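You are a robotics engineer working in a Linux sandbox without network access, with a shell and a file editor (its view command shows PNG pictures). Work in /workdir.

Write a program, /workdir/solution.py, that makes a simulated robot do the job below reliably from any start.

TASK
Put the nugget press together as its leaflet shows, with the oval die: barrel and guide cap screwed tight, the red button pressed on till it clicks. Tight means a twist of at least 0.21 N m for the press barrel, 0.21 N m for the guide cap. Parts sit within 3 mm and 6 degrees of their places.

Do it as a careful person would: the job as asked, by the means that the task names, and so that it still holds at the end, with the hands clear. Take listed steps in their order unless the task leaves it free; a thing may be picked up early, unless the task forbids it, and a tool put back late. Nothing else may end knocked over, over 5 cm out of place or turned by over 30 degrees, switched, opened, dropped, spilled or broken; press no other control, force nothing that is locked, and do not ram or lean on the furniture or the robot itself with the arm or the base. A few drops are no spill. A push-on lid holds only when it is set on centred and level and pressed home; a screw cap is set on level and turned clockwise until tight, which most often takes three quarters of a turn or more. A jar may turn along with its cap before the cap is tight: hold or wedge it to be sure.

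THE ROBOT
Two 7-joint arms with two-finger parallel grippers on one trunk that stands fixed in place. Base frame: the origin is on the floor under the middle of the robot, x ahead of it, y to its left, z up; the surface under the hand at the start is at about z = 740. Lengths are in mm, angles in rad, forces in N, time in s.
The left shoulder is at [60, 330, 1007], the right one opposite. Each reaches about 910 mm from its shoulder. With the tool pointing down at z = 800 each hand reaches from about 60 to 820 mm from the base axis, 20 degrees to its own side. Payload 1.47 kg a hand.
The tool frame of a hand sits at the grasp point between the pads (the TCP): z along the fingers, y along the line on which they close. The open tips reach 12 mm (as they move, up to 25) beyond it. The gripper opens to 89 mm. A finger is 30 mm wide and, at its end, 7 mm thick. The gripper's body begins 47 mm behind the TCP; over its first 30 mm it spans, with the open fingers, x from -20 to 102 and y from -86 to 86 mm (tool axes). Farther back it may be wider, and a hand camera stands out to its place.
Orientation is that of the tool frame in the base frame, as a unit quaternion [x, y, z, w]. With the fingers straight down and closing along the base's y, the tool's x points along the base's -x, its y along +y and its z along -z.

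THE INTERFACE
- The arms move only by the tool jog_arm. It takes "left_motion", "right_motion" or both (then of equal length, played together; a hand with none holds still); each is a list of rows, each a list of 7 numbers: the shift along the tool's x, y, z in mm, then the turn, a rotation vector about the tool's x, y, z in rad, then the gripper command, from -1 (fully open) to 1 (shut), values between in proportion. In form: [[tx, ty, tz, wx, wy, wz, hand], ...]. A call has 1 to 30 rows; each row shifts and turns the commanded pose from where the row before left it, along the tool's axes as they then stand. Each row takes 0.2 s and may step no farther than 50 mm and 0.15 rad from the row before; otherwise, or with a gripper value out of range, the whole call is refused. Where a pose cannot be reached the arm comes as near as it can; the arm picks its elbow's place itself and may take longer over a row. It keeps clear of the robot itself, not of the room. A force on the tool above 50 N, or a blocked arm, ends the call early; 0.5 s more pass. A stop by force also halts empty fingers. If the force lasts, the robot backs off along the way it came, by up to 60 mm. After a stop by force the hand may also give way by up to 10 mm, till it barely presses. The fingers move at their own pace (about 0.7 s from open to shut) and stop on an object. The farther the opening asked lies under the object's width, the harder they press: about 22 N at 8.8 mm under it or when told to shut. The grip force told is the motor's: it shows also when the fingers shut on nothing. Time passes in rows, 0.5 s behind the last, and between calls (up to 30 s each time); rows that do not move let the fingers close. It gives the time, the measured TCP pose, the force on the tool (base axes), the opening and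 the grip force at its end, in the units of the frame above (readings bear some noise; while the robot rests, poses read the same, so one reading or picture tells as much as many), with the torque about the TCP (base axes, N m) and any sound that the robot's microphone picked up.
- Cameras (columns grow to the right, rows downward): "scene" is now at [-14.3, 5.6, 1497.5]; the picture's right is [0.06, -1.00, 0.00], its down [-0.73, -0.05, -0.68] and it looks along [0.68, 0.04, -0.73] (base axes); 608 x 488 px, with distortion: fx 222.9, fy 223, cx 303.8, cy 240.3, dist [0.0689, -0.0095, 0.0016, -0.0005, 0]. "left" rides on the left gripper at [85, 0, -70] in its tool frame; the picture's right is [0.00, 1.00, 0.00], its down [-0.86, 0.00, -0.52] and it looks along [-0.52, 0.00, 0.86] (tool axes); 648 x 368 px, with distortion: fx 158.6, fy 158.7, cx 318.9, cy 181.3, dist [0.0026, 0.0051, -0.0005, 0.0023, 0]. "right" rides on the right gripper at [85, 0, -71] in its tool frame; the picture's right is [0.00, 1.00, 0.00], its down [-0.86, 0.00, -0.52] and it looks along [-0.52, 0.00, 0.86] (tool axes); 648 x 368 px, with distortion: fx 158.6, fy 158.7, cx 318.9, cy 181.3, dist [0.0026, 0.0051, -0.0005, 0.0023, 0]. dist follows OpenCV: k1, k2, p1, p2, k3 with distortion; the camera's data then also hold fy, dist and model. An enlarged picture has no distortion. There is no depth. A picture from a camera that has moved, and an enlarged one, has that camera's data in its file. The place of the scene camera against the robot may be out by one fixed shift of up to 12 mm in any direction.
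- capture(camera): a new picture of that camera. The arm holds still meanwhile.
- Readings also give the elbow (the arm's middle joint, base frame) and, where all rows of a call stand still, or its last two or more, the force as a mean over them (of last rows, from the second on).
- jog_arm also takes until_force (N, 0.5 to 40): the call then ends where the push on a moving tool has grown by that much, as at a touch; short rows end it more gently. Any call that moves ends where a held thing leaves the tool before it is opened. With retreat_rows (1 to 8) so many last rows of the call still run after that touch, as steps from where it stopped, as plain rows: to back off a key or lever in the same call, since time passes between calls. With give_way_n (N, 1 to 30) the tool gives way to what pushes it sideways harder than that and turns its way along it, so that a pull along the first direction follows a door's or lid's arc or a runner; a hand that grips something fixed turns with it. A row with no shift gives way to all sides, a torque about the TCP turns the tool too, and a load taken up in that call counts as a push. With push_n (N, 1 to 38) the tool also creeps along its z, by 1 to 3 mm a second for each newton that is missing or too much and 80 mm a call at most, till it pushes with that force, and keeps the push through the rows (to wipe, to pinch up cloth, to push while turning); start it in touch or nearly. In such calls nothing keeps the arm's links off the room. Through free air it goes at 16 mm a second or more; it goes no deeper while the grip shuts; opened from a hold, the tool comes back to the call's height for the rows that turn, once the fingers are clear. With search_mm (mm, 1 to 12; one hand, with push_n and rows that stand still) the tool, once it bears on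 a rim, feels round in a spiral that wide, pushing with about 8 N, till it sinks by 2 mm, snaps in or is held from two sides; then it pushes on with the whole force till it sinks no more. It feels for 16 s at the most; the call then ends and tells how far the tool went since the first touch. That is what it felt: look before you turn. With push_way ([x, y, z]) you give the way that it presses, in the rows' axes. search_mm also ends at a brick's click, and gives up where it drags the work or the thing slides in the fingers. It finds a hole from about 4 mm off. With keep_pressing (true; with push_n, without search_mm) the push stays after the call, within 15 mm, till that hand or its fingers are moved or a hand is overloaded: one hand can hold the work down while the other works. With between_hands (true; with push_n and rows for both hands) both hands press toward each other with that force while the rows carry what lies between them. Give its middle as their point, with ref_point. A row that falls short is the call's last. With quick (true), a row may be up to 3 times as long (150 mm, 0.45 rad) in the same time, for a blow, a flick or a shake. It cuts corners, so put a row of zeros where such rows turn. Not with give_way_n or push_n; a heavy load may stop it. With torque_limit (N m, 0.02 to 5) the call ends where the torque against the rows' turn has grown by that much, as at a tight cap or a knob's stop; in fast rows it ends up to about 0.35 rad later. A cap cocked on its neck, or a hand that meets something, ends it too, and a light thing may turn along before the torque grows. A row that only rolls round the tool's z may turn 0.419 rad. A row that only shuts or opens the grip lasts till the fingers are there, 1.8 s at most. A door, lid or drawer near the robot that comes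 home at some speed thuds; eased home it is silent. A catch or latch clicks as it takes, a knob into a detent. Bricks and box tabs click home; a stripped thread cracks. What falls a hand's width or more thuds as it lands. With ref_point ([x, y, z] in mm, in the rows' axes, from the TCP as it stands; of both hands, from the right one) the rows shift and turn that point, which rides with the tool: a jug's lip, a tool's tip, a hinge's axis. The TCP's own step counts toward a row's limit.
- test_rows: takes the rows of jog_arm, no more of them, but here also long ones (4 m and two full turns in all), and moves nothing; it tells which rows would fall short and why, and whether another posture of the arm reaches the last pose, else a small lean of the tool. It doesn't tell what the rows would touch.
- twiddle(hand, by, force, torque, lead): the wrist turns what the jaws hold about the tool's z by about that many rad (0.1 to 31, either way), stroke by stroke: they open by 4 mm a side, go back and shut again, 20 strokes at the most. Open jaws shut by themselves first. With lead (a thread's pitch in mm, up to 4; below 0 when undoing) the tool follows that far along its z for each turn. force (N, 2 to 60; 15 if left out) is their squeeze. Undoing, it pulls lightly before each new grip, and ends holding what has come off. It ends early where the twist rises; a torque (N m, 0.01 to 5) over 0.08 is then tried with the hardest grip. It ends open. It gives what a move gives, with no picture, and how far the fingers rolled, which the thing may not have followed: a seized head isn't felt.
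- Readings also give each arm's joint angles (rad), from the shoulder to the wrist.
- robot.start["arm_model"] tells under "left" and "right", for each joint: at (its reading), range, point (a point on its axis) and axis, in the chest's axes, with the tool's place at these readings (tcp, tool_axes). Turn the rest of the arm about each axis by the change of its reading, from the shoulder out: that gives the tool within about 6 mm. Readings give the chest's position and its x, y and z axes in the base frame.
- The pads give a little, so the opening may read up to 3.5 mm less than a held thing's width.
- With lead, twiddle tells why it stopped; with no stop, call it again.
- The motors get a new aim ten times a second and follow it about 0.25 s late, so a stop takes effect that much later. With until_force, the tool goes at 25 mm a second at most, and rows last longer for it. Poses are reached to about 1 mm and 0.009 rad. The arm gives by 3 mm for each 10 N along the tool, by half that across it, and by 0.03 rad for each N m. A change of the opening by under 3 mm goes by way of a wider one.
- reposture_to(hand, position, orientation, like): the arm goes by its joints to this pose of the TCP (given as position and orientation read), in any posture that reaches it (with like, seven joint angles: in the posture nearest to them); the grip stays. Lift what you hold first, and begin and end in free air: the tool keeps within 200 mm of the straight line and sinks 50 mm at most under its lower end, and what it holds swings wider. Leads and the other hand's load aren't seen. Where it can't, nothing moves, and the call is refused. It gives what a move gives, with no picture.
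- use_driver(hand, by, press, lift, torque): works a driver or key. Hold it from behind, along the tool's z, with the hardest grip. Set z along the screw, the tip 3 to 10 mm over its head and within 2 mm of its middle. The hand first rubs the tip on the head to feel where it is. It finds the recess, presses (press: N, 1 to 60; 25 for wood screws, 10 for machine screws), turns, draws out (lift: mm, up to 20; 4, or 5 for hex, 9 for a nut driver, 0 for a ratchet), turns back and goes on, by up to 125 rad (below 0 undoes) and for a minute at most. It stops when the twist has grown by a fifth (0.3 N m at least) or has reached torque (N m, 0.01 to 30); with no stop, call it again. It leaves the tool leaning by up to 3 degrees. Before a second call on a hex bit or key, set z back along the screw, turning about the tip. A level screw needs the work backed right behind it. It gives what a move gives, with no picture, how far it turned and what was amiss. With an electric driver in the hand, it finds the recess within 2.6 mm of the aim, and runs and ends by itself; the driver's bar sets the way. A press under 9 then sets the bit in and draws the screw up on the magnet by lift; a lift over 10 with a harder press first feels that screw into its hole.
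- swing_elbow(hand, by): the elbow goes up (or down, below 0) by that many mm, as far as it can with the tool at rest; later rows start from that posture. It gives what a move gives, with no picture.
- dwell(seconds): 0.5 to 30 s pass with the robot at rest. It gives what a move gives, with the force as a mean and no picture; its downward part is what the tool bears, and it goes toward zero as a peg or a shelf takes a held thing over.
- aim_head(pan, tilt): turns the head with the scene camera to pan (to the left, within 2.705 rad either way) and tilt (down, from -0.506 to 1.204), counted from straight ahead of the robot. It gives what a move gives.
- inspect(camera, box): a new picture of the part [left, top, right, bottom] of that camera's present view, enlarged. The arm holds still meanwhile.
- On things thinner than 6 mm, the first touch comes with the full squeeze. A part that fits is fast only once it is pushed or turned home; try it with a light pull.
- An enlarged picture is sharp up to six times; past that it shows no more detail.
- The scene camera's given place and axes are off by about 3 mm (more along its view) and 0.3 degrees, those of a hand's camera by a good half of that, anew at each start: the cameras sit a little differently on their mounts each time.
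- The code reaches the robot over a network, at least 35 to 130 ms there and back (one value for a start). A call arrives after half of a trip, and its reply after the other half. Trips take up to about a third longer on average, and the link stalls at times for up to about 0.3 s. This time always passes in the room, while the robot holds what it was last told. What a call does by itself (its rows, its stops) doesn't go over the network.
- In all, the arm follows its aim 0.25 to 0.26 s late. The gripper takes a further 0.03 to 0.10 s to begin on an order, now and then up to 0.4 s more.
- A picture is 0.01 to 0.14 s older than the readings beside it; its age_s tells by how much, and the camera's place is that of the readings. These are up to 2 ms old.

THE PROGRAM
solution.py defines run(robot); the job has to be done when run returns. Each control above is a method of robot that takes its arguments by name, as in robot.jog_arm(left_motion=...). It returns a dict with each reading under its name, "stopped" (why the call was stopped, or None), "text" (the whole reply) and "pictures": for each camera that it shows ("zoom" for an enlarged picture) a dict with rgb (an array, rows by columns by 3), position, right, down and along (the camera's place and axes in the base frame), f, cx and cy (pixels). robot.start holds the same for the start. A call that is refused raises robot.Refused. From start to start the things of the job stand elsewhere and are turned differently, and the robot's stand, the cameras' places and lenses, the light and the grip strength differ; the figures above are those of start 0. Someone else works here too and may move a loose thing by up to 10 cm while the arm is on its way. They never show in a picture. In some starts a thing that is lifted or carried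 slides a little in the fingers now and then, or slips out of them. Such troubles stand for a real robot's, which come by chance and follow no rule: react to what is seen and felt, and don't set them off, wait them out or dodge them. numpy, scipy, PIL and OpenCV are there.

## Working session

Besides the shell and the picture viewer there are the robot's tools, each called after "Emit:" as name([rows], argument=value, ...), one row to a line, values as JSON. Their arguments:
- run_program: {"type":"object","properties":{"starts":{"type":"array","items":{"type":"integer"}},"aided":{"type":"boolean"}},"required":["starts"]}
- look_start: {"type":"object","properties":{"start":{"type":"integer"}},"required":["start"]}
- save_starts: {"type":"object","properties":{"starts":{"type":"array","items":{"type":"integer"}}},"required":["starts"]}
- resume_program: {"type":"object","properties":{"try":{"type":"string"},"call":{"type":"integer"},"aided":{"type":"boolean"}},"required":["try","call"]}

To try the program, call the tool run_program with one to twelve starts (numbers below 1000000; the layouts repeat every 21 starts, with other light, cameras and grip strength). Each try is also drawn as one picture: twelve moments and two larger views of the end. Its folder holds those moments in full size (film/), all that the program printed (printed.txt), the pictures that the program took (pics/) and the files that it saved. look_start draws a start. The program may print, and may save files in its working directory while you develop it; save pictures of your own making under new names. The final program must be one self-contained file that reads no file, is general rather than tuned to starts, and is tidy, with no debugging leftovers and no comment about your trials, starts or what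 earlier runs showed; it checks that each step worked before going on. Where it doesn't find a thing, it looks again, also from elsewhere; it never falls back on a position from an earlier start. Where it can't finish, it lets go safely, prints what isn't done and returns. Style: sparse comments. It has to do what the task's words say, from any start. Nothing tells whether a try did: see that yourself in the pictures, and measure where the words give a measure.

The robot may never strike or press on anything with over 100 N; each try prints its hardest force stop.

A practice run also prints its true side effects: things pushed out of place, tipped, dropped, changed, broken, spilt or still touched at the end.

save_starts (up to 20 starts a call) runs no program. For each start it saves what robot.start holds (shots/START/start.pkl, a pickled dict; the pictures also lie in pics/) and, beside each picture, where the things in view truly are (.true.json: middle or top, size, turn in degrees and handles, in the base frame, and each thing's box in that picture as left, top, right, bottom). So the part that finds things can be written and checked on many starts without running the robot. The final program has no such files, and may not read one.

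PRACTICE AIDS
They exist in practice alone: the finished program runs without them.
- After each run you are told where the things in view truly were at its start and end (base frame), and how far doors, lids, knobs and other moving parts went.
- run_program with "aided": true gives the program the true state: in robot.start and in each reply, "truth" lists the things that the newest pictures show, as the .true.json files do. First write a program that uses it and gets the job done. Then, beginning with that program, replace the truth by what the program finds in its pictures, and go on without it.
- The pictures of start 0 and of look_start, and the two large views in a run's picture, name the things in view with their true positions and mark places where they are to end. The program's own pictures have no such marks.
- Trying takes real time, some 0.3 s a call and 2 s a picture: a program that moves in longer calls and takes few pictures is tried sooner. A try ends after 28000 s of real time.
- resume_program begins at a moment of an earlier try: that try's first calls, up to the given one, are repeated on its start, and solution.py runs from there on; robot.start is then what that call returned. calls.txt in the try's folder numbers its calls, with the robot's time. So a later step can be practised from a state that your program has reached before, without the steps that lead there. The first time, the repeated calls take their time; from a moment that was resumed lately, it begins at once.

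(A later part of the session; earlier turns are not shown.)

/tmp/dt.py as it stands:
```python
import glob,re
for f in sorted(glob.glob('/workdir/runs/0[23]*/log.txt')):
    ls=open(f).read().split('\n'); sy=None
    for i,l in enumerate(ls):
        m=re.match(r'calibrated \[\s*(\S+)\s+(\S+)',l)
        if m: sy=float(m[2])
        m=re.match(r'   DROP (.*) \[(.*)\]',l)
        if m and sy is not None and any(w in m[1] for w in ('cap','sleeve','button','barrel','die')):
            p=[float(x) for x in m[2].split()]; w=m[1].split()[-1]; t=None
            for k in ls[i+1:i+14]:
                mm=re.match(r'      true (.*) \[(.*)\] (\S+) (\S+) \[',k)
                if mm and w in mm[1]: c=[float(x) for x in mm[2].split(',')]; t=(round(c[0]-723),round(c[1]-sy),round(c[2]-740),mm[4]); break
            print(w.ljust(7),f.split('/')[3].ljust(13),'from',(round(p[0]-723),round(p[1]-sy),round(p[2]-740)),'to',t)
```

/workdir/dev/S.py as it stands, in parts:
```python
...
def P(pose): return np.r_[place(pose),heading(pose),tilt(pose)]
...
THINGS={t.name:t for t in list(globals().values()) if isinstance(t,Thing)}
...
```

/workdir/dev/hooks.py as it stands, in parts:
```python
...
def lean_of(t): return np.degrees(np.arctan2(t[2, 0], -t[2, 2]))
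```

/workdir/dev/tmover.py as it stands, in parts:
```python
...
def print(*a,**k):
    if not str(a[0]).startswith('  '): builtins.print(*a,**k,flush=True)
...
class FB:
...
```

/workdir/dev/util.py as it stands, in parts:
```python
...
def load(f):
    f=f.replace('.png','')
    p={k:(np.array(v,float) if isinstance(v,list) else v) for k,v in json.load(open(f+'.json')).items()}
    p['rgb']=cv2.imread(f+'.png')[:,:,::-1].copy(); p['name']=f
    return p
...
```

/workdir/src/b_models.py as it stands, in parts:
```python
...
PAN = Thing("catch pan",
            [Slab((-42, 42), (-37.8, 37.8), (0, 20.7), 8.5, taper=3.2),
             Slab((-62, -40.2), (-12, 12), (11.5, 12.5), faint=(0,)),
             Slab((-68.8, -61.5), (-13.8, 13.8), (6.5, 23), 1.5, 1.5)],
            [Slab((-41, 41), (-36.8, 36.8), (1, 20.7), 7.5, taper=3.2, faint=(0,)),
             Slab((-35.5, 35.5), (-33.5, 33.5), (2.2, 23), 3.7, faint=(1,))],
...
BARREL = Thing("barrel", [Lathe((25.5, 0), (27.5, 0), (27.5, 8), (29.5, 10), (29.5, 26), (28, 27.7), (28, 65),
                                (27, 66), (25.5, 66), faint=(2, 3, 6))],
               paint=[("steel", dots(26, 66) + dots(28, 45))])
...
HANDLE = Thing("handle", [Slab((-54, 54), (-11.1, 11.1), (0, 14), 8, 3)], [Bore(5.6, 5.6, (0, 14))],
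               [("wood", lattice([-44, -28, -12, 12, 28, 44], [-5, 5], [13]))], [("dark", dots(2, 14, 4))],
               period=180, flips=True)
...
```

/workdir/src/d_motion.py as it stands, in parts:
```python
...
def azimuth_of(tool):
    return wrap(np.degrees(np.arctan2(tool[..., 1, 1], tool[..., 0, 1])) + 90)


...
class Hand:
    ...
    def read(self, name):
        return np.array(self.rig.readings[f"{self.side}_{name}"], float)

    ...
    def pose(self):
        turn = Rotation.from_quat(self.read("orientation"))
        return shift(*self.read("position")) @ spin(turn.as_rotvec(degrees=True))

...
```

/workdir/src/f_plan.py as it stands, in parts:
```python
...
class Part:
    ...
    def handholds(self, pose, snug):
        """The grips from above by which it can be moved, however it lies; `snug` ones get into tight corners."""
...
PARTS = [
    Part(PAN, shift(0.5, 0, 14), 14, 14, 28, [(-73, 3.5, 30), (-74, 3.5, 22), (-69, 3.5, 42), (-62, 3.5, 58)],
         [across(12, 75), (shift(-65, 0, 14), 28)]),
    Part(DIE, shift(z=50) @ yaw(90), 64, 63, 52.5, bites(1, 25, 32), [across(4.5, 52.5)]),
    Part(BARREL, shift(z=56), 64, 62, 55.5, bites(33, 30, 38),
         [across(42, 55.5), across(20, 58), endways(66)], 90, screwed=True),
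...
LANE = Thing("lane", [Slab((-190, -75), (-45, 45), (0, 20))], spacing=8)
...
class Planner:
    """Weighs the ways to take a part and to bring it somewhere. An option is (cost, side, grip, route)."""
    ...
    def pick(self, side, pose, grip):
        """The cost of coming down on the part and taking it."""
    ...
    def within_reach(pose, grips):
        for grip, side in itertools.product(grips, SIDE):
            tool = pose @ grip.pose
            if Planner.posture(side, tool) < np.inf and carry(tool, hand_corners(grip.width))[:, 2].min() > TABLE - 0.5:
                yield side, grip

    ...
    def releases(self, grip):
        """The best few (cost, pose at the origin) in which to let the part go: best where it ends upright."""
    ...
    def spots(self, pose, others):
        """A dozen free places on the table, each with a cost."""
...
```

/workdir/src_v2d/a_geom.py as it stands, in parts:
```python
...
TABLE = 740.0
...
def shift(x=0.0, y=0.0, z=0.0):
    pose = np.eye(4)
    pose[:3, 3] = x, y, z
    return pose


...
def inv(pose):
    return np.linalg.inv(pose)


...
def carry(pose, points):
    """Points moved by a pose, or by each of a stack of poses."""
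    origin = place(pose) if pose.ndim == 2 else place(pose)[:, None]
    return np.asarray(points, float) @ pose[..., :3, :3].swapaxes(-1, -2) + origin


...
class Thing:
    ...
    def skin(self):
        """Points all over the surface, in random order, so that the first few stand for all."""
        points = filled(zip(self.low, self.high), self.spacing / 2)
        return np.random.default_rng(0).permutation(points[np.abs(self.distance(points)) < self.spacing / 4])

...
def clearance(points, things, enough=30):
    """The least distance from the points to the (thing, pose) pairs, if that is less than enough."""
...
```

Emit:
run_program(starts=[3,4,6,8,10,11,14], aided=true)

```text
start 3: the program ran to its end; ended at 1683 s after 968 calls; force stops 0; side effects: none; picture: runs/037_start3/film.png
truly, at the start (base frame, mm): catch pan middle [720.0, -112.0, 751.0], turned -86.0 degrees; oval die middle [582.0, 164.0, 758.0], turned -86.0 degrees; press piston middle [736.0, 255.0, 801.0], turned -113.0 degrees; portion sleeve middle [721.0, -189.0, 747.0], turned -1.0 degrees; press handle middle [581.0, -235.0, 747.0], turned -168.0 degrees; press barrel middle [729.0, 156.0, 773.0], turned -115.0 degrees; guide cap middle [581.0, -19.0, 753.0], turned -125.0 degrees; handle button middle [599.0, 67.0, 748.0], turned -178.0 degrees; noodle die middle [605.0, 247.0, 758.0], turned -106.0 degrees; die board middle [593.0, 206.0, 747.0], turned -106.0 degrees; party box cover middle [628.0, -372.0, 757.0], turned 0.0 degrees; gold divider middle [568.0, -507.0, 768.0], turned -90.0 degrees; enamel pot cover middle [598.0, 440.0, 761.0], turned -90.0 degrees
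truly, at the end (base frame, mm): catch pan middle [710.0, 30.0, 765.0], turned -90.0 degrees; oval die middle [723.0, 31.0, 793.0], turned -91.0 degrees; press piston middle [722.0, 30.0, 857.0], turned -113.0 degrees; portion sleeve middle [723.0, 30.0, 886.0], turned -93.0 degrees; press handle middle [723.0, 30.0, 900.0], turned -90.0 degrees; press barrel middle [723.0, 30.0, 829.0], turned -105.0 degrees; guide cap middle [723.0, 30.0, 866.0], turned -8.0 degrees; handle button middle [722.0, 30.0, 916.0], turned 164.0 degrees; gold divider middle [568.0, -537.0, 768.0], turned -90.0 degrees; gold divider middle [568.0, -507.0, 768.0], turned -90.0 degrees; charcoal cartridge middle [588.0, 630.0, 761.0], turned -90.0 degrees; divider holder middle [568.0, -522.0, 749.0], turned -90.0 degrees; oil filter pot middle [723.0, 525.0, 790.0], turned -90.0 degrees; enamel pot cover middle [598.0, 440.0, 761.0], turned -90.0 degrees; filter bowl middle [723.0, 697.0, 772.0], turned -90.0 degrees; roll rack middle [730.0, -660.0, 749.0], turned 0.0 degrees
Trying again: the guide cap slipped from the fingers (test).
Trying again: the sleeve slipped from the fingers (test).
Trying again: the sleeve slipped from the fingers (test).
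Trying again: the button slipped from the fingers (test).
Trying again: the button slipped from the fingers (test).
The press is put together.

start 4: the program ran to its end; ended at 1385 s after 790 calls; force stops 0; side effects: none; picture: runs/037_start4/film.png
truly, at the start (base frame, mm): catch pan middle [721.0, -213.0, 751.0], turned -92.0 degrees; oval die middle [589.0, 35.0, 758.0], turned -59.0 degrees; press piston middle [696.0, 60.0, 801.0], turned -80.0 degrees; portion sleeve middle [613.0, -323.0, 747.0], turned 81.0 degrees; press handle middle [777.0, -307.0, 747.0], turned 1.0 degrees; press barrel middle [552.0, -83.0, 773.0], turned -96.0 degrees; guide cap middle [597.0, -221.0, 753.0], turned -102.0 degrees; handle button middle [525.0, -265.0, 748.0], turned 50.0 degrees; noodle die middle [573.0, 119.0, 758.0], turned -79.0 degrees; die board middle [581.0, 77.0, 747.0], turned -79.0 degrees; party box cover middle [628.0, -472.0, 757.0], turned 0.0 degrees; gold divider middle [568.0, -607.0, 768.0], turned -90.0 degrees
truly, at the end (base frame, mm): catch pan middle [711.0, -70.0, 765.0], turned -90.0 degrees; oval die middle [724.0, -69.0, 793.0], turned -92.0 degrees; press piston middle [723.0, -70.0, 857.0], turned -77.0 degrees; portion sleeve middle [723.0, -70.0, 886.0], turned -83.0 degrees; press handle middle [723.0, -70.0, 900.0], turned 90.0 degrees; press barrel middle [723.0, -70.0, 829.0], turned -121.0 degrees; guide cap middle [723.0, -70.0, 866.0], turned -74.0 degrees; handle button middle [789.0, -136.0, 748.0], turned -10.0 degrees; gold divider middle [568.0, -607.0, 768.0], turned -90.0 degrees; gold divider middle [568.0, -637.0, 768.0], turned -90.0 degrees; divider holder middle [568.0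, -622.0, 749.0], turned -90.0 degrees; charcoal cartridge middle [588.0, 530.0, 761.0], turned -90.0 degrees; party box cover middle [628.0, -472.0, 757.0], turned 0.0 degrees; filter bowl middle [723.0, 597.0, 772.0], turned -90.0 degrees; oil filter pot middle [723.0, 425.0, 790.0], turned -90.0 degrees; roll rack middle [730.0, -760.0, 749.0], turned 0.0 degrees
Trying again: the guide cap slipped from the fingers (test).
Trying again: the sleeve slipped from the fingers (test).
Trying again: the sleeve slipped from the fingers (test).
Trying again: the button slipped from the fingers (test).
Trying again: no hand can take the button.
Trying again: no hand can take the button.
Trying again: no hand can take the button.
Stopped: the button could not be put in its place.
Not in place: button.

start 6: the program ran to its end; ended at 2688 s after 1599 calls; force stops 0; side effects: none; picture: runs/037_start6/film.png
truly, at the start (base frame, mm): catch pan middle [669.0, -102.0, 751.0], turned -91.0 degrees; oval die middle [593.0, 189.0, 758.0], turned -77.0 degrees; press piston middle [708.0, 250.0, 801.0], turned 151.0 degrees; portion sleeve middle [608.0, 117.0, 747.0], turned -167.0 degrees; press handle middle [736.0, -231.0, 747.0], turned 168.0 degrees; press barrel middle [734.0, 161.0, 773.0], turned 78.0 degrees; guide cap middle [525.0, -3.0, 753.0], turned 159.0 degrees; handle button middle [757.0, -131.0, 748.0], turned -54.0 degrees; die board middle [598.0, 232.0, 747.0], turned -97.0 degrees; noodle die middle [603.0, 274.0, 758.0], turned -97.0 degrees
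truly, at the end (base frame, mm): catch pan middle [710.0, 30.0, 765.0], turned -90.0 degrees; oval die middle [723.0, 31.0, 793.0], turned -90.0 degrees; press piston middle [723.0, 30.0, 857.0], turned 151.0 degrees; portion sleeve middle [723.0, 30.0, 886.0], turned -63.0 degrees; press handle middle [726.0, -120.0, 751.0], turned -151.0 degrees; press barrel middle [723.0, 30.0, 829.0], turned 67.0 degrees; guide cap middle [723.0, 30.0, 866.0], turned 123.0 degrees; handle button middle [743.0, -189.0, 748.0], turned 35.0 degrees; gold divider middle [568.0, -537.0, 768.0], turned -90.0 degrees; gold divider middle [568.0, -507.0, 768.0], turned -90.0 degrees; charcoal cartridge middle [588.0, 630.0, 761.0], turned -90.0 degrees; divider holder middle [568.0, -522.0, 749.0], turned -90.0 degrees; oil filter pot middle [723.0, 525.0, 790.0], turned -90.0 degrees; enamel pot cover middle [598.0, 440.0, 761.0], turned -90.0 degrees; filter bowl middle [723.0, 697.0, 772.0], turned -90.0 degrees; roll rack middle [730.0, -660.0, 749.0], turned 0.0 degrees
Trying again: the guide cap slipped from the fingers (test).
Trying again: the guide cap is not where it was.
Trying again: the guide cap is not where it was.
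Trying again: the guide cap is not where it was.
Trying again: the sleeve slipped from the fingers (test).
Trying again: the sleeve slipped from the fingers (test).
Trying again: the handle slipped from the fingers.
Stopped: the handle could not be put in its place.
Not in place: handle, button.

start 8: the program ran to its end; ended at 1523 s after 857 calls; force stops 0; side effects: none; picture: runs/037_start8/film.png
truly, at the start (base frame, mm): catch pan middle [691.0, -203.0, 751.0], turned -104.0 degrees; oval die middle [577.0, 33.0, 758.0], turned -78.0 degrees; press piston middle [734.0, 143.0, 801.0], turned -171.0 degrees; portion sleeve middle [636.0, -303.0, 747.0], turned 111.0 degrees; press handle middle [720.0, -308.0, 747.0], turned -6.0 degrees; press barrel middle [742.0, 61.0, 773.0], turned 108.0 degrees; guide cap middle [567.0, -88.0, 753.0], turned 160.0 degrees; handle button middle [586.0, -156.0, 748.0], turned -9.0 degrees; noodle die middle [589.0, 118.0, 758.0], turned -98.0 degrees; die board middle [583.0, 75.0, 747.0], turned -98.0 degrees; party box cover middle [628.0, -472.0, 757.0], turned 0.0 degrees; nugget press stand middle [713.0, -70.0, 772.0], turned -90.0 degrees
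truly, at the end (base frame, mm): catch pan middle [710.0, -70.0, 765.0], turned -90.0 degrees; oval die middle [722.0, -69.0, 793.0], turned -90.0 degrees; press piston middle [723.0, -69.0, 857.0], turned -172.0 degrees; portion sleeve middle [723.0, -70.0, 886.0], turned 94.0 degrees; press handle middle [723.0, -70.0, 900.0], turned 90.0 degrees; press barrel middle [723.0, -70.0, 829.0], turned 128.0 degrees; guide cap middle [723.0, -70.0, 866.0], turned 156.0 degrees; handle button middle [723.0, -69.0, 916.0], turned -139.0 degrees; gold divider middle [568.0, -607.0, 768.0], turned -90.0 degrees; gold divider middle [568.0, -637.0, 768.0], turned -90.0 degrees; divider holder middle [568.0, -622.0, 749.0], turned -90.0 degrees; charcoal cartridge middle [588.0, 530.0, 761.0], turned -90.0 degrees; filter bowl middle [723.0, 597.0, 772.0], turned -90.0 degrees; party box cover middle [628.0, -472.0, 757.0], turned 0.0 degrees; oil filter pot middle [730.0, 422.0, 790.0], turned -86.0 degrees; roll rack middle [730.0, -760.0, 749.0], turned 0.0 degrees
Trying again: the guide cap slipped from the fingers (test).
Trying again: the sleeve slipped from the fingers (test).
Trying again: the sleeve slipped from the fingers (test).
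Trying again: the button slipped from the fingers (test).
Trying again: the button slipped from the fingers (test).
The press is put together.

start 10: the program ran to its end; ended at 2841 s after 1424 calls; force stops 0; side effects: none; picture: runs/037_start10/film.png
truly, at the start (base frame, mm): catch pan middle [683.0, -111.0, 751.0], turned -76.0 degrees; oval die middle [593.0, 129.0, 758.0], turned -70.0 degrees; press piston middle [758.0, 252.0, 801.0], turned -105.0 degrees; portion sleeve middle [543.0, -20.0, 747.0], turned 150.0 degrees; press handle middle [694.0, -196.0, 747.0], turned 4.0 degrees; press barrel middle [688.0, 171.0, 773.0], turned -95.0 degrees; guide cap middle [565.0, -89.0, 753.0], turned -106.0 degrees; handle button middle [815.0, -231.0, 748.0], turned -177.0 degrees; noodle die middle [592.0, 215.0, 758.0], turned -90.0 degrees; die board middle [592.0, 172.0, 747.0], turned -90.0 degrees; nugget press stand middle [713.0, 30.0, 772.0], turned -90.0 degrees; enamel pot cover middle [598.0, 440.0, 761.0], turned -90.0 degrees
truly, at the end (base frame, mm): catch pan middle [710.0, 31.0, 765.0], turned -90.0 degrees; oval die middle [723.0, 30.0, 793.0], turned -91.0 degrees; press piston middle [723.0, 30.0, 857.0], turned -103.0 degrees; portion sleeve middle [722.0, -11.0, 813.0], turned 180.0 degrees; press handle middle [694.0, -196.0, 747.0], turned 4.0 degrees; press barrel middle [723.0, 30.0, 829.0], turned -85.0 degrees; guide cap middle [723.0, 30.0, 866.0], turned -165.0 degrees; handle button middle [827.0, -240.0, 748.0], turned -170.0 degrees; gold divider middle [568.0, -537.0, 768.0], turned -90.0 degrees; gold divider middle [568.0, -507.0, 768.0], turned -90.0 degrees; charcoal cartridge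 middle [588.0, 630.0, 761.0], turned -90.0 degrees; divider holder middle [568.0, -522.0, 749.0], turned -90.0 degrees; oil filter pot middle [723.0, 525.0, 790.0], turned -90.0 degrees; enamel pot cover middle [598.0, 440.0, 761.0], turned -90.0 degrees; filter bowl middle [723.0, 697.0, 772.0], turned -90.0 degrees; roll rack middle [730.0, -660.0, 749.0], turned 0.0 degrees
Trying again: the guide cap slipped from the fingers (test).
Trying again: the sleeve slipped from the fingers (test).
Trying again: the fingers missed the sleeve.
Trying again: the fingers missed the sleeve.
Trying again: the fingers missed the sleeve.
Trying again: the fingers missed the sleeve.
Trying again: the fingers missed the sleeve.
Trying again: the fingers missed the sleeve.
Trying again: the fingers missed the sleeve.
Trying again: the fingers missed the sleeve.
Trying again: the fingers missed the sleeve.
Trying again: the fingers missed the sleeve.
Trying again: the fingers missed the sleeve.
Trying again: the fingers missed the sleeve.
Trying again: the fingers missed the sleeve.
Trying again: the fingers missed the sleeve.
Trying again: the fingers missed the sleeve.
Stopped: the sleeve could not be put in its place.
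Not in place: sleeve, handle, button.

start 11: the program ran to its end; ended at 1770 s after 959 calls; force stops 0; side effects: none; picture: runs/037_start11/film.png
truly, at the start (base frame, mm): catch pan middle [723.0, -107.0, 751.0], turned -81.0 degrees; oval die middle [600.0, 163.0, 758.0], turned -56.0 degrees; press piston middle [725.0, 249.0, 801.0], turned -165.0 degrees; portion sleeve middle [758.0, 145.0, 747.0], turned -21.0 degrees; press handle middle [713.0, -203.0, 747.0], turned 2.0 degrees; press barrel middle [575.0, 36.0, 773.0], turned 81.0 degrees; guide cap middle [590.0, -121.0, 753.0], turned -77.0 degrees; handle button middle [613.0, -233.0, 748.0], turned -116.0 degrees; noodle die middle [579.0, 246.0, 758.0], turned -76.0 degrees; die board middle [590.0, 204.0, 747.0], turned -76.0 degrees; party box cover middle [628.0, -372.0, 757.0], turned 0.0 degrees; gold divider middle [568.0, -507.0, 768.0], turned -90.0 degrees
truly, at the end (base frame, mm): catch pan middle [709.0, 30.0, 765.0], turned -90.0 degrees; oval die middle [723.0, 30.0, 793.0], turned -90.0 degrees; press piston middle [723.0, 31.0, 857.0], turned -167.0 degrees; portion sleeve middle [723.0, 31.0, 886.0], turned -90.0 degrees; press handle middle [723.0, 31.0, 900.0], turned 89.0 degrees; press barrel middle [723.0, 30.0, 829.0], turned 143.0 degrees; guide cap middle [723.0, 30.0, 866.0], turned -95.0 degrees; handle button middle [723.0, 31.0, 916.0], turned 70.0 degrees; gold divider middle [568.0, -537.0, 768.0], turned -90.0 degrees; gold divider middle [568.0, -507.0, 768.0], turned -90.0 degrees; charcoal cartridge middle [588.0, 630.0, 761.0], turned -90.0 degrees; divider holder middle [568.0, -522.0, 749.0], turned -90.0 degrees;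 oil filter pot middle [723.0, 525.0, 790.0], turned -90.0 degrees; enamel pot cover middle [598.0, 440.0, 761.0], turned -90.0 degrees; filter bowl middle [723.0, 697.0, 772.0], turned -90.0 degrees; roll rack middle [730.0, -660.0, 749.0], turned 0.0 degrees
Trying again: the guide cap slipped from the fingers (test).
Trying again: the sleeve slipped from the fingers (test).
Trying again: the sleeve slipped from the fingers (test).
Trying again: the button slipped from the fingers (test).
Trying again: the button slipped from the fingers (test).
The press is put together.

start 14: the simulator could not run this start; take another
```

```bash
cd /workdir; ls -la --time-style=full-iso runs/037_start*/log.txt; python /tmp/dt.py | grep 037 | sort
```

```text
-rw-r--r-- 1 agent agent 34075 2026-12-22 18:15:14.488800019 +0000 runs/037_start10/log.txt
-rw-r--r-- 1 agent agent 19623 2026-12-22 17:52:31.279009595 +0000 runs/037_start11/log.txt
-rw-r--r-- 1 agent agent 13059 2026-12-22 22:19:09.201744225 +0000 runs/037_start14/log.txt
-rw-r--r-- 1 agent agent 20223 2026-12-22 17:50:21.799521199 +0000 runs/037_start3/log.txt
-rw-r--r-- 1 agent agent 15144 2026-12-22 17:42:36.345376611 +0000 runs/037_start4/log.txt
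-rw-r--r-- 1 agent agent 33491 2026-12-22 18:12:49.502954886 +0000 runs/037_start6/log.txt
-rw-r--r-- 1 agent agent 16248 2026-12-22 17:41:30.915039251 +0000 runs/037_start8/log.txt
button  037_start11   from (-1, -38, 191) to (-1, -52, 170, '7')
button  037_start11   from (0, -37, 190) to (55, -74, 8, '0')
button  037_start3    from (0, -38, 190) to (2, -52, 170, '7')
button  037_start3    from (0, 0, 194) to (-46, -146, 8, '180')
button  037_start4    from (0, -76, 184) to (66, -66, 8, '180')
button  037_start8    from (-2, -6, 194) to (-4, -14, 175, '0')
button  037_start8    from (0, 0, 194) to (-15, -213, 8, '0')
cap     037_start10   from (0, -6, 194) to (77, -240, 13, '180')
cap     037_start11   from (0, 0, 194) to (0, -22, 145, '104')
cap     037_start3    from (-2, 97, 123) to (-4, 91, 21, '15')
cap     037_start4    from (0, 0, 194) to (0, 0, 132, '0')
cap     037_start6    from (-1, -58, 192) to (21, -292, 21, '162')
cap     037_start8    from (-1, 66, 175) to (48, 222, 13, '0')
sleeve  037_start10   from (0, -51, 175) to (-1, -40, 73, '90')
sleeve  037_start11   from (0, 3, 194) to (-131, 160, 17, '90')
sleeve  037_start11   from (0, 38, 191) to (-2, 56, 69, '0')
sleeve  037_start3    from (0, -7, 194) to (44, -124, 9, '90')
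sleeve  037_start3    from (1, -19, 193) to (16, -282, 9, '90')
sleeve  037_start4    from (0, -80, 123) to (2, -133, 7, '180')
sleeve  037_start4    from (1, -97, 100) to (-49, -173, 7, '0')
sleeve  037_start6    from (0, 37, 191) to (31, 93, 9, '90')
sleeve  037_start6    from (0, 78, 126) to (-42, 111, 9, '90')
sleeve  037_start8    from (0, -1, 194) to (0, 0, 146, '0')
sleeve  037_start8    from (0, -6, 194) to (2, -14, 146, '0')
```

```bash
cd /workdir
tail -22 runs/037_start14/log.txt | cut -c1-220; ls -la --time-style=full-iso runs/037_start14 | head -20; tail -5 runs/037_start14/calls.txt | cut -c1-300; cat runs/037_start14/printed.txt | tail; ls -lt --time-style=full-iso runs/037_start14/pics | head -4
```

```text
      true catch pan [733.0, -208.0, 751.0] -90.0 0 [740.0, 763.0]
catch pan [526] cpu 14337 mem 342 1103.2
  removals 2731 2549 [] cpu 14659 mem 342
  removals 6670 6230 [] cpu 15617 mem 342
  options 0 [inf, inf, inf] cpu 15617 mem 342
  removals 76 15 [1.3, 1.6, 1.8, 2.1, 2.3] cpu 15620 mem 342
  plan catch pan right 28 az/lean [(0, 0), (0, 0)] [ 746.2 -209.8  740.     0.     0. ] cpu 15620 mem 342
  track catch pan 0.7 [ 747.1 -208.4  740.1   -0.1    0.3]
      true catch pan [733.0, -208.0, 751.0] -90.0 0 [740.0, 763.0]
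  track catch pan 0.55 [ 747.2 -208.3  740.1   -0.2    0.3]
      true catch pan [733.0, -208.0, 751.0] -90.0 0 [740.0, 763.0]
  at grip [ 0.3 -0.2 -0.4] [ 0.3 -0.4  0.1]
  width 27.8 25.4 [ 0.1 -1.3 -0.2]
  lowered [ 747.3 -209.4  739.9    0.1    0.3] [ 0.6 -0.9 -0.1]
  set down [ 747.3 -209.4  739.9    0.1    0.3] [ 0.6 -0.9 -0.1]
  examine catch pan 0.83 [ 746.8 -209.4  740.7    0.2    0.3] [565] cpu 15622 mem 342
      true catch pan [733.0, -209.0, 751.0] -90.0 0 [740.0, 763.0]
catch pan [565] cpu 15622 mem 342 1187.3
  removals 2731 2549 [] cpu 16074 mem 342
  removals 6670 6230 [] cpu 17382 mem 342
  options 0 [inf, inf, inf] cpu 17382 mem 342
  removals 80 15 [1.3, 1.6, 1.8, 2.1, 2.3] cpu 17384 mem 342
total 560
drwxr-xr-x  4 agent agent   4096 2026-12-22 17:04:02.171705021 +0000 .
drwxr-xr-x 93 agent agent   4096 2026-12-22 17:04:17.107704351 +0000 ..
drwxr-xr-x  2 agent agent  36864 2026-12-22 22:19:09.226603800 +0000 .link
-rw-r--r--  1 agent agent 402821 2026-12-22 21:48:51.317825864 +0000 log.pkl
-rw-r--r--  1 agent agent  13059 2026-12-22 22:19:09.201744225 +0000 log.txt
drwxr-xr-x  2 agent agent   4096 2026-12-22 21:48:51.290877598 +0000 pics
-rw-r--r--  1 agent agent      0 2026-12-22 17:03:51.550460957 +0000 printed.txt
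-rw-r--r--  1 agent agent  98062 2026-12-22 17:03:50.806284317 +0000 solution.py
total 28444
-rw-r--r-- 1 agent agent    272 1970-01-01 00:00:00.000000000 +0000 000_left.json
-rw-r--r-- 1 agent agent 300058 1970-01-01 00:00:00.000000000 +0000 000_left.png
-rw-r--r-- 1 agent agent    271 1970-01-01 00:00:00.000000000 +0000 000_right.jsontail: cannot open 'runs/037_start14/calls.txt' for reading: No such file or directory
```

```bash
cd /workdir; n=$(grep -n "handle slipped" runs/037_start6/log.txt | head -1 | cut -d: -f1); sed -n "$((n-8)),$((n+50))p" runs/037_start6/log.txt | grep -v "at grip\|lowered" | cut -c1-170; echo ======; n=$(grep -n "DROP sleeve" runs/037_start10/log.txt | head -1 | cut -d: -f1); sed -n "$((n)),$((n+34))p" runs/037_start10/log.txt | cut -c1-170
```

```text
  track handle 0.73 [ 735.5 -227.9  740.   -12.5    0. ]
      true press handle [735.0, -228.0, 747.0] 167.0 0 [740.0, 754.0]
  track handle 0.74 [ 735.5 -227.9  740.   -12.6    0. ]
      true press handle [735.0, -228.0, 747.0] 167.0 0 [740.0, 754.0]
  width 21.4 28.3 [0.4 0.6 0.7]
   #898 STOP stopped in row 18 (right hand): the held thing left the tool; the commanded pose is now the measured one
TROUBLE [898] [('right', array([723.1, -86.4, 884.1,  46.9, 130.9]), 0.0)]
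Trying again: the handle slipped from the fingers.
handle [898] cpu 246 mem 346 1627.4
  standing 0.35 [ 725.5 -119.6  740.    29.4    0. ] cpu 250 mem 346
  suspects [(0.41, [723.0, -123.0, 754.0, 25.0, 50.0]), (0.38, [712.0, -107.0, 752.0, 20.0, 56.0]), (0.34, [697.0, -223.0, 785.0, 74.0, 71.0]), (0.32, [714.0, -113.0, 758
      true press handle [726.0, -120.0, 751.0] -151.0 90 [740.0, 762.0]
  examine handle 0.66 [ 721.7 -113.9  752.1   28.8   90.3] [916] cpu 279 mem 346
      true press handle [726.0, -120.0, 751.0] -151.0 90 [740.0, 762.0]
  options 0 [] cpu 279 mem 346
  removals 54 0 [] cpu 279 mem 346
  removals 150 0 [] cpu 279 mem 346
  removals 98 15 [2.4, 2.4, 3.5, 3.6, 3.6] cpu 281 mem 346
  plan button right 21 az/lean [(-40, 35), (0, 34)] [ 743.  -189.6  740.2   40.     1. ] cpu 281 mem 346
  track button 0.79 [ 775.8 -134.4  740.    -0.     0. ]
      true handle button [776.0, -135.0, 748.0] -59.0 0 [740.0, 756.0]
  track button 0.8 [ 775.6 -134.2  740.    -0.     0. ]
      true handle button [776.0, -135.0, 748.0] -59.0 0 [740.0, 756.0]
  width 20.8 27.8 [-0.3 -0.6  0.3]
  set down [ 743.4 -190.6  740.1   40.2    0.8] [-0.2 -0.4  1.3]
  examine button 0.84 [ 744.  -190.5  740.6   33.1    0.3] [959] cpu 283 mem 346
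      true handle button [744.0, -191.0, 748.0] -19.0 0 [740.0, 756.0]
handle [959] cpu 283 mem 346 1749.6
  options 0 [] cpu 283 mem 346
  removals 54 0 [] cpu 284 mem 346
  removals 150 0 [] cpu 284 mem 346
  removals 186 15 [0.1, 0.1, 0.1, 0.1, 0.1] cpu 285 mem 346
  plan button right 21 az/lean [(13, 35), (30, 34)] [ 743.  -189.7  740.2   50.     1. ] cpu 285 mem 346
  track button 0.79 [ 743.8 -190.5  740.6   33.2    0.3]
      true handle button [744.0, -191.0, 748.0] -19.0 0 [740.0, 756.0]
  track button 0.84 [ 743.8 -190.5  740.6   33.3    0.3]
      true handle button [744.0, -191.0, 748.0] -19.0 0 [740.0, 756.0]
  width 20.7 27.9 [ 0.5 -0.2 -0.1]
  set down [ 743.3 -189.1  740.7   49.9    0.9] [-0.3 -0.7  0.7]
  examine button 0.84 [ 743.6 -189.3  740.2   64.2    1.2] [1006] cpu 287 mem 346
      true handle button [744.0, -189.0, 748.0] -3.0 0 [740.0, 756.0]
handle [1006] cpu 287 mem 346 1817.8
  options 0 [] cpu 288 mem 346
  removals 54 0 [] cpu 288 mem 346
  removals 150 0 [] cpu 288 mem 346
  removals 173 15 [0.1, 0.1, 0.1, 0.1, 0.1] cpu 290 mem 346
  plan button right 21 az/lean [(14, 27), (0, 28)] [ 743.1 -189.6  740.    50.     0. ] cpu 290 mem 346
  track button 0.75 [ 743.4 -189.2  740.2   64.9    1.2]
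      true handle button [744.0, -189.0, 748.0] -3.0 0 [740.0, 756.0]
  track button 0.85 [ 743.4 -189.2  740.2   64.9    1.2]
      true handle button [744.0, -189.0, 748.0] -3.0 0 [740.0, 756.0]
  width 20.6 27.4 [ 0.6 -0.3  1.8]
======
   DROP sleeve [723.3 -20.6 915.1  -0.    0. ]
   #676 heard thud
TROUBLE [678] [('right', array([718.1,   6.9, 963.8,  29.7, 145. ]), 0.2)]
Trying again: the sleeve slipped from the fingers (test).
sleeve [678] cpu 169 mem 346 1271.3
  standing 0.38 [798.4 -11.1 740.    0.    0. ] cpu 172 mem 346
  suspects [(0.68, [778.0, -20.0, 764.0, 1.0, 95.0]), (0.65, [776.0, -21.0, 765.0, 1.0, 95.0]), (0.65, [791.0, -20.0, 752.0, -1.0, 90.0]), (0.64, [724.0, -4.0, 812.0, 0.0
      true portion sleeve [722.0, -10.0, 813.0] -180.0 90 [800.0, 826.0]
  examine sleeve 0.02 False [696] cpu 197 mem 346
      true portion sleeve [722.0, -10.0, 813.0] -180.0 90 [800.0, 826.0]
  examine sleeve 0.02 False [704] cpu 197 mem 346
      true portion sleeve [722.0, -10.0, 813.0] -180.0 90 [800.0, 826.0]
  examine sleeve 0.82 [722.8  -3.1 812.6  -0.2  90.5] [712] cpu 199 mem 346
      true portion sleeve [722.0, -10.0, 813.0] -180.0 90 [800.0, 826.0]
  options 0 [] cpu 199 mem 346
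  removals 1676 15 [8.2, 8.3, 8.7, 8.7, 8.8] cpu 205 mem 346
  plan sleeve right 19 az/lean [(90, 70), (0, -12)] [621.9 -89.7 755.2 180.  172. ] cpu 205 mem 346
  track sleeve 0.81 [722.5 -17.3 812.5  90.   89.5]
      true portion sleeve [722.0, -10.0, 813.0] -180.0 90 [800.0, 826.0]
  track sleeve 0.85 [722.2 -17.2 812.5  89.9  89.5]
      true portion sleeve [722.0, -10.0, 813.0] -180.0 90 [800.0, 826.0]
  at grip [-0.4 -0.1 -0. ] [ 0.3 -1.1  0.7]
  width 34.0 21.2 [ 1.4 -0.3  1.2]
TROUBLE [733] [('right', array([722.8, -30.3, 819.4,  90.8, 109.3]), 34.0)]
Trying again: the fingers missed the sleeve.
sleeve [733] cpu 205 mem 346 1380.9
  standing 0.36 [797.7 -11.1 740.   -0.    0. ] cpu 208 mem 346
  suspects [(0.65, [723.0, -18.0, 813.0, -0.0, 95.0]), (0.65, [790.0, -20.0, 752.0, -1.0, 90.0]), (0.64, [724.0, -18.0, 812.0, -1.0, 95.0]), (0.63, [781.0, -21.0, 762.0, 
      true portion sleeve [722.0, -10.0, 813.0] -180.0 90 [800.0, 826.0]
  examine sleeve 0.76 [722.5 -17.2 813.1  -0.1  89.4] [751] cpu 236 mem 346
      true portion sleeve [722.0, -10.0, 813.0] -180.0 90 [800.0, 826.0]
  options 0 [] cpu 236 mem 346
  removals 1678 15 [8.2, 8.4, 8.7, 8.7, 9.0] cpu 243 mem 346
  plan sleeve right 19 az/lean [(90, 61), (60, -16)] [ 592.1  -61.2  755.9 -120.   166. ] cpu 243 mem 346
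  track sleeve 0.79 [722.6 -17.5 813.1  89.9  89.4]
```

```bash
cd /workdir; sed -n 1,75p runs/037_start14/log.txt | grep -v "at grip\|lowered\|^calib \|true" | cut -c1-170; grep -c . runs/024_start14/log.txt; grep -n "removals\|plan" runs/024_start14/log.txt | head -8 | cut -c1-170
```

```text
   drops [('cap', 0.97), ('sleeve', 0.67), ('sleeve', 0.98), ('button', 0.8), ('button', 0.62)]
stand 0.74 [732.1 -72.  740.   -0.4   0. ] [129. 125. 115.]
leaflet 0.19 [85.9  6.7  1.   0.8 60. ] cpu 5 mem 161
survey oval die 0.91 [637.8  54.7 754.5 -71.8   0. ] cpu 9 mem 198
survey noodle die 0.87 [641.5 141.5 754.5  -0.    0. ] cpu 9 mem 198
survey die board 0.61 [639.2  97.5 740.   87.3   0. ] cpu 12 mem 198
survey barrel 0.68 [588.5 -81.9 740.    0.    0. ] cpu 14 mem 198
survey piston 0.74 [737.1  85.8 740.    0.    0. ] cpu 15 mem 198
survey guide cap 0.76 [ 558.9 -183.7  740.     0.     0. ] cpu 17 mem 198
survey catch pan 0.57 [ 741.3 -216.9  740.     0.6    0. ] cpu 20 mem 198
survey sleeve 0.77 [ 642.9 -222.9  740.    -0.     0. ] cpu 20 mem 198
survey handle 0.76 [ 729.2 -310.9  740.    16.1    0. ] cpu 22 mem 198
survey button 0.85 [ 547.2 -270.3  740.    -0.     0. ] cpu 23 mem 198
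calibrated [722.9 -69.8 740.   -0.1   0. ] [0.78, 0.72, 0.75, 0.71, 0.78, 0.77, 0.89, 0.77] cpu 31 mem 342
catch pan [46] cpu 31 mem 342 96.8
  removals 2731 2540 [] cpu 434 mem 342
  removals 6670 6207 [] cpu 1386 mem 342
  removals 1349 440 [6.4, 6.4, 6.6, 6.6, 6.7] cpu 1459 mem 342
  plan guide cap right 33.5 az/lean [(40, -30), (0, -2)] [549.2  80.4 754.9 -43.5  28. ] cpu 1459 mem 342
  track guide cap 0.8 [ 552.6 -181.2  740.    -0.     0. ]
  track guide cap 0.78 [ 552.7 -181.4  740.    -0.1    0. ]
  width 34.7 24.4 [-0.6 -0.5  2.3]
  set down [548.7  81.  754.4 -43.8  28. ] [ 0.3 -0.5  0.7]
  examine guide cap 0.82 [542.1  84.1 740.2 -43.5   0.2] [90] cpu 1463 mem 342
catch pan [90] cpu 1463 mem 342 191.9
  removals 2731 2549 [] cpu 1861 mem 342
  removals 6670 6228 [] cpu 2792 mem 342
  options 0 [inf, inf, inf] cpu 2792 mem 342
  removals 83 15 [1.2, 1.6, 1.7, 2.0, 2.2] cpu 2795 mem 342
  plan catch pan right 28 az/lean [(1, 30), (0, 30)] [ 746.2 -209.8  740.     0.     0. ] cpu 2795 mem 342
  track catch pan 0.75 [ 733.  -212.3  740.     1.3    0. ]
  track catch pan 0.68 [ 732.7 -212.3  740.     1.3    0. ]
  width 28.0 25.6 [-0.4 -0.3  0.8]
  set down [ 747.4 -209.9  740.3    0.     0.1] [-0.5 -1.1  1.3]
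  examine catch pan 0.7 [ 748.1 -209.9  739.     0.     0.5] [133] cpu 2799 mem 342
catch pan [133] cpu 2799 mem 342 287.0
  removals 2731 2549 [] cpu 3145 mem 342
  removals 6670 6230 [] cpu 4062 mem 342
  options 0 [inf, inf, inf] cpu 4062 mem 342
  removals 70 15 [1.3, 1.6, 1.8, 2.1, 2.3] cpu 4065 mem 342
  plan catch pan right 28 az/lean [(0, 22), (0, 22)] [ 746.2 -209.8  740.     0.     0. ] cpu 4065 mem 342
  track catch pan 0.61 [ 747.7 -209.9  739.     0.3    0.5]
  track catch pan 0.61 [ 747.5 -210.   739.     0.2    0.5]
  width 28.4 25.2 [-0.6 -0.9 -0.5]
  set down [ 746.6 -208.   738.8    0.3    0.3] [1.1 1.1 0.9]
  examine catch pan 0.79 [ 746.4 -207.8  740.     0.8    0.6] [177] cpu 4068 mem 342
catch pan [177] cpu 4068 mem 342 378.7
  removals 2731 2549 [] cpu 4444 mem 342
  removals 6670 6230 [] cpu 5438 mem 342
  options 0 [inf, inf, inf] cpu 5438 mem 342
  removals 74 15 [1.3, 1.6, 1.8, 2.1, 2.3] cpu 5441 mem 342
  plan catch pan right 28 az/lean [(1, 31), (0, 30)] [ 746.2 -209.8  740.     0.     0. ] cpu 5442 mem 342
245
24:  removals 2730 15 [2.0, 2.1, 2.1, 2.1, 2.1] cpu 96
25:  plan barrel right 55.5 az/lean [(30, 30), (0, 30)] [ 613.  -289.5  740.   -30.     0. ] cpu 97
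38:  removals 83 15 [3.0, 3.2, 3.4, 3.4, 3.6] cpu 125
39:  plan catch pan right 28 az/lean [(0, 0), (0, 0)] [ 746.5 -209.6  740.     0.     0. ] cpu 125
52:  plan catch pan right 28 az/lean [(0, 22), (0, 22)] [723.6 -69.6 754.   -0.    0. ] cpu 140
68:  plan oval die right 52.5 az/lean [(58, 25), (40, 25)] [723.1 -69.6 803.  -90.    0. ] cpu 154
82:  plan barrel right 55.5 az/lean [(18, 30), (50, 30)] [723.1 -69.6 802.  -70.    0. ] cpu 167
98:  plan barrel right 55.5 az/lean [(20, 30), (40, 30)] [723.1 -69.6 802.  -50.    0. ] cpu 191
```

```bash
cd /workdir; grep -n "removals\|plan" runs/035_start119/log.txt | head -4 | cut -c1-170; cat > /tmp/d14.py <<'E'
exec(open('/workdir/dev/tmover.py').read().split("if __name__")[0])
log=pickle.load(open('/workdir/runs/037_start14/log.pkl','rb'))
e=[e for e in log if e['n']>44][0]; poses={THINGS[n]:q for n,q in e['poses'].items()}
b=FB(poses); part=PARTS[2]; pl=Planner(part,b)
lanes=[(LANE,b.stand),(LANE,poses[PAN]@shift(30))]; others=[*pl.things,*lanes]
for w,s in pl.spots(poses[BARREL],others):
    pts=carry(shift(*s,TABLE),BARREL.skin[:300])
    print(round(w,1),s.round(),'room',round(clearance(pts,others,40)),'edge',round(carry(inv(b.stand),pts)[:,0].min()))
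E
python /tmp/d14.py
```

```text
24:  removals 2726 15 [2.5, 2.6, 2.6, 2.6, 2.6] cpu 38 mem 345
25:  plan barrel right 55.5 az/lean [(20, 30), (60, 30)] [543.   30.4 740.   40.    0. ] cpu 38 mem 345
38:  plan catch pan right 28 az/lean [(0, 30), (0, 30)] [723.5 -69.7 754.   -0.    0. ] cpu 44 mem 345
55:  plan catch pan right 28 az/lean [(2, 12), (0, 22)] [723.5 -69.7 754.   -0.    0. ] cpu 91 mem 345
1.0 [543.  30.] room 20 edge -209
1.4 [543.  80.] room 22 edge -209
1.9 [543. 150.] room 25 edge -209
0.0 [583. -80.] room -10 edge -169
0.3 [543. -90.] room -10 edge -209
0.3 [553. -50.] room -10 edge -199
0.3 [ 573. -120.] room -9 edge -179
0.4 [593. -40.] room -10 edge -159
0.4 [623. -90.] room -10 edge -129
0.5 [ 613. -130.] room -9 edge -139
0.5 [633. -50.] room -10 edge -119
0.6 [563. -10.] room -9 edge -189
```

```bash
cd /workdir; cat > /tmp/d6.py <<'E'
exec(open('/workdir/dev/tmover.py').read().split("if __name__")[0])
log=pickle.load(open('/workdir/runs/037_start6/log.pkl','rb'))
e=[e for e in log if e['n']>1000][0]; poses={THINGS[n]:q for n,q in e['poses'].items()}
b=FB(poses); part=PARTS[6]; pl=Planner(part,b); pose=poses[HANDLE]; print(P(pose), pose[:3,:3].round(2))
n=0
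for side,grip in pl.within_reach(pose,part.handholds(pose,False)):
    rel=min((c for c,_ in pl.releases(grip)),default=np.inf); t=pose@grip.pose
    n+=1
    if n%3==0: print(side,grip.width,round(azimuth_of(t)),round(lean_of(t)),'rel',round(rel,1),'pick',round(pl.pick(side,pose,grip),1))
E
python /tmp/d6.py
```

```text
[ 728.48 -126.18  752.02 -151.2    89.74] [[-0.88  0.   -0.48]
 [-0.48 -0.    0.88]
 [-0.    1.    0.  ]]
right 14 29 0 rel inf pick 3.4
right 14 29 10 rel inf pick 1.8
right 14 29 0 rel inf pick 3.8
right 14 29 30 rel inf pick 1.8
right 14 29 0 rel inf pick 3.1
right 14 29 10 rel inf pick 2.4
right 14 29 10 rel inf pick 2.4
right 14 29 10 rel inf pick 2.0
right 14 29 40 rel inf pick 2.0
right 14 29 70 rel inf pick inf
right 14 29 20 rel inf pick 2.0
right 14 29 50 rel inf pick 2.0
right 14 29 0 rel inf pick 5.6
right 14 29 30 rel inf pick 2.4
right 14 29 60 rel inf pick 3.1
right 14 29 10 rel inf pick 2.4
right 14 29 40 rel inf pick 2.4
right 14 29 70 rel inf pick inf
```

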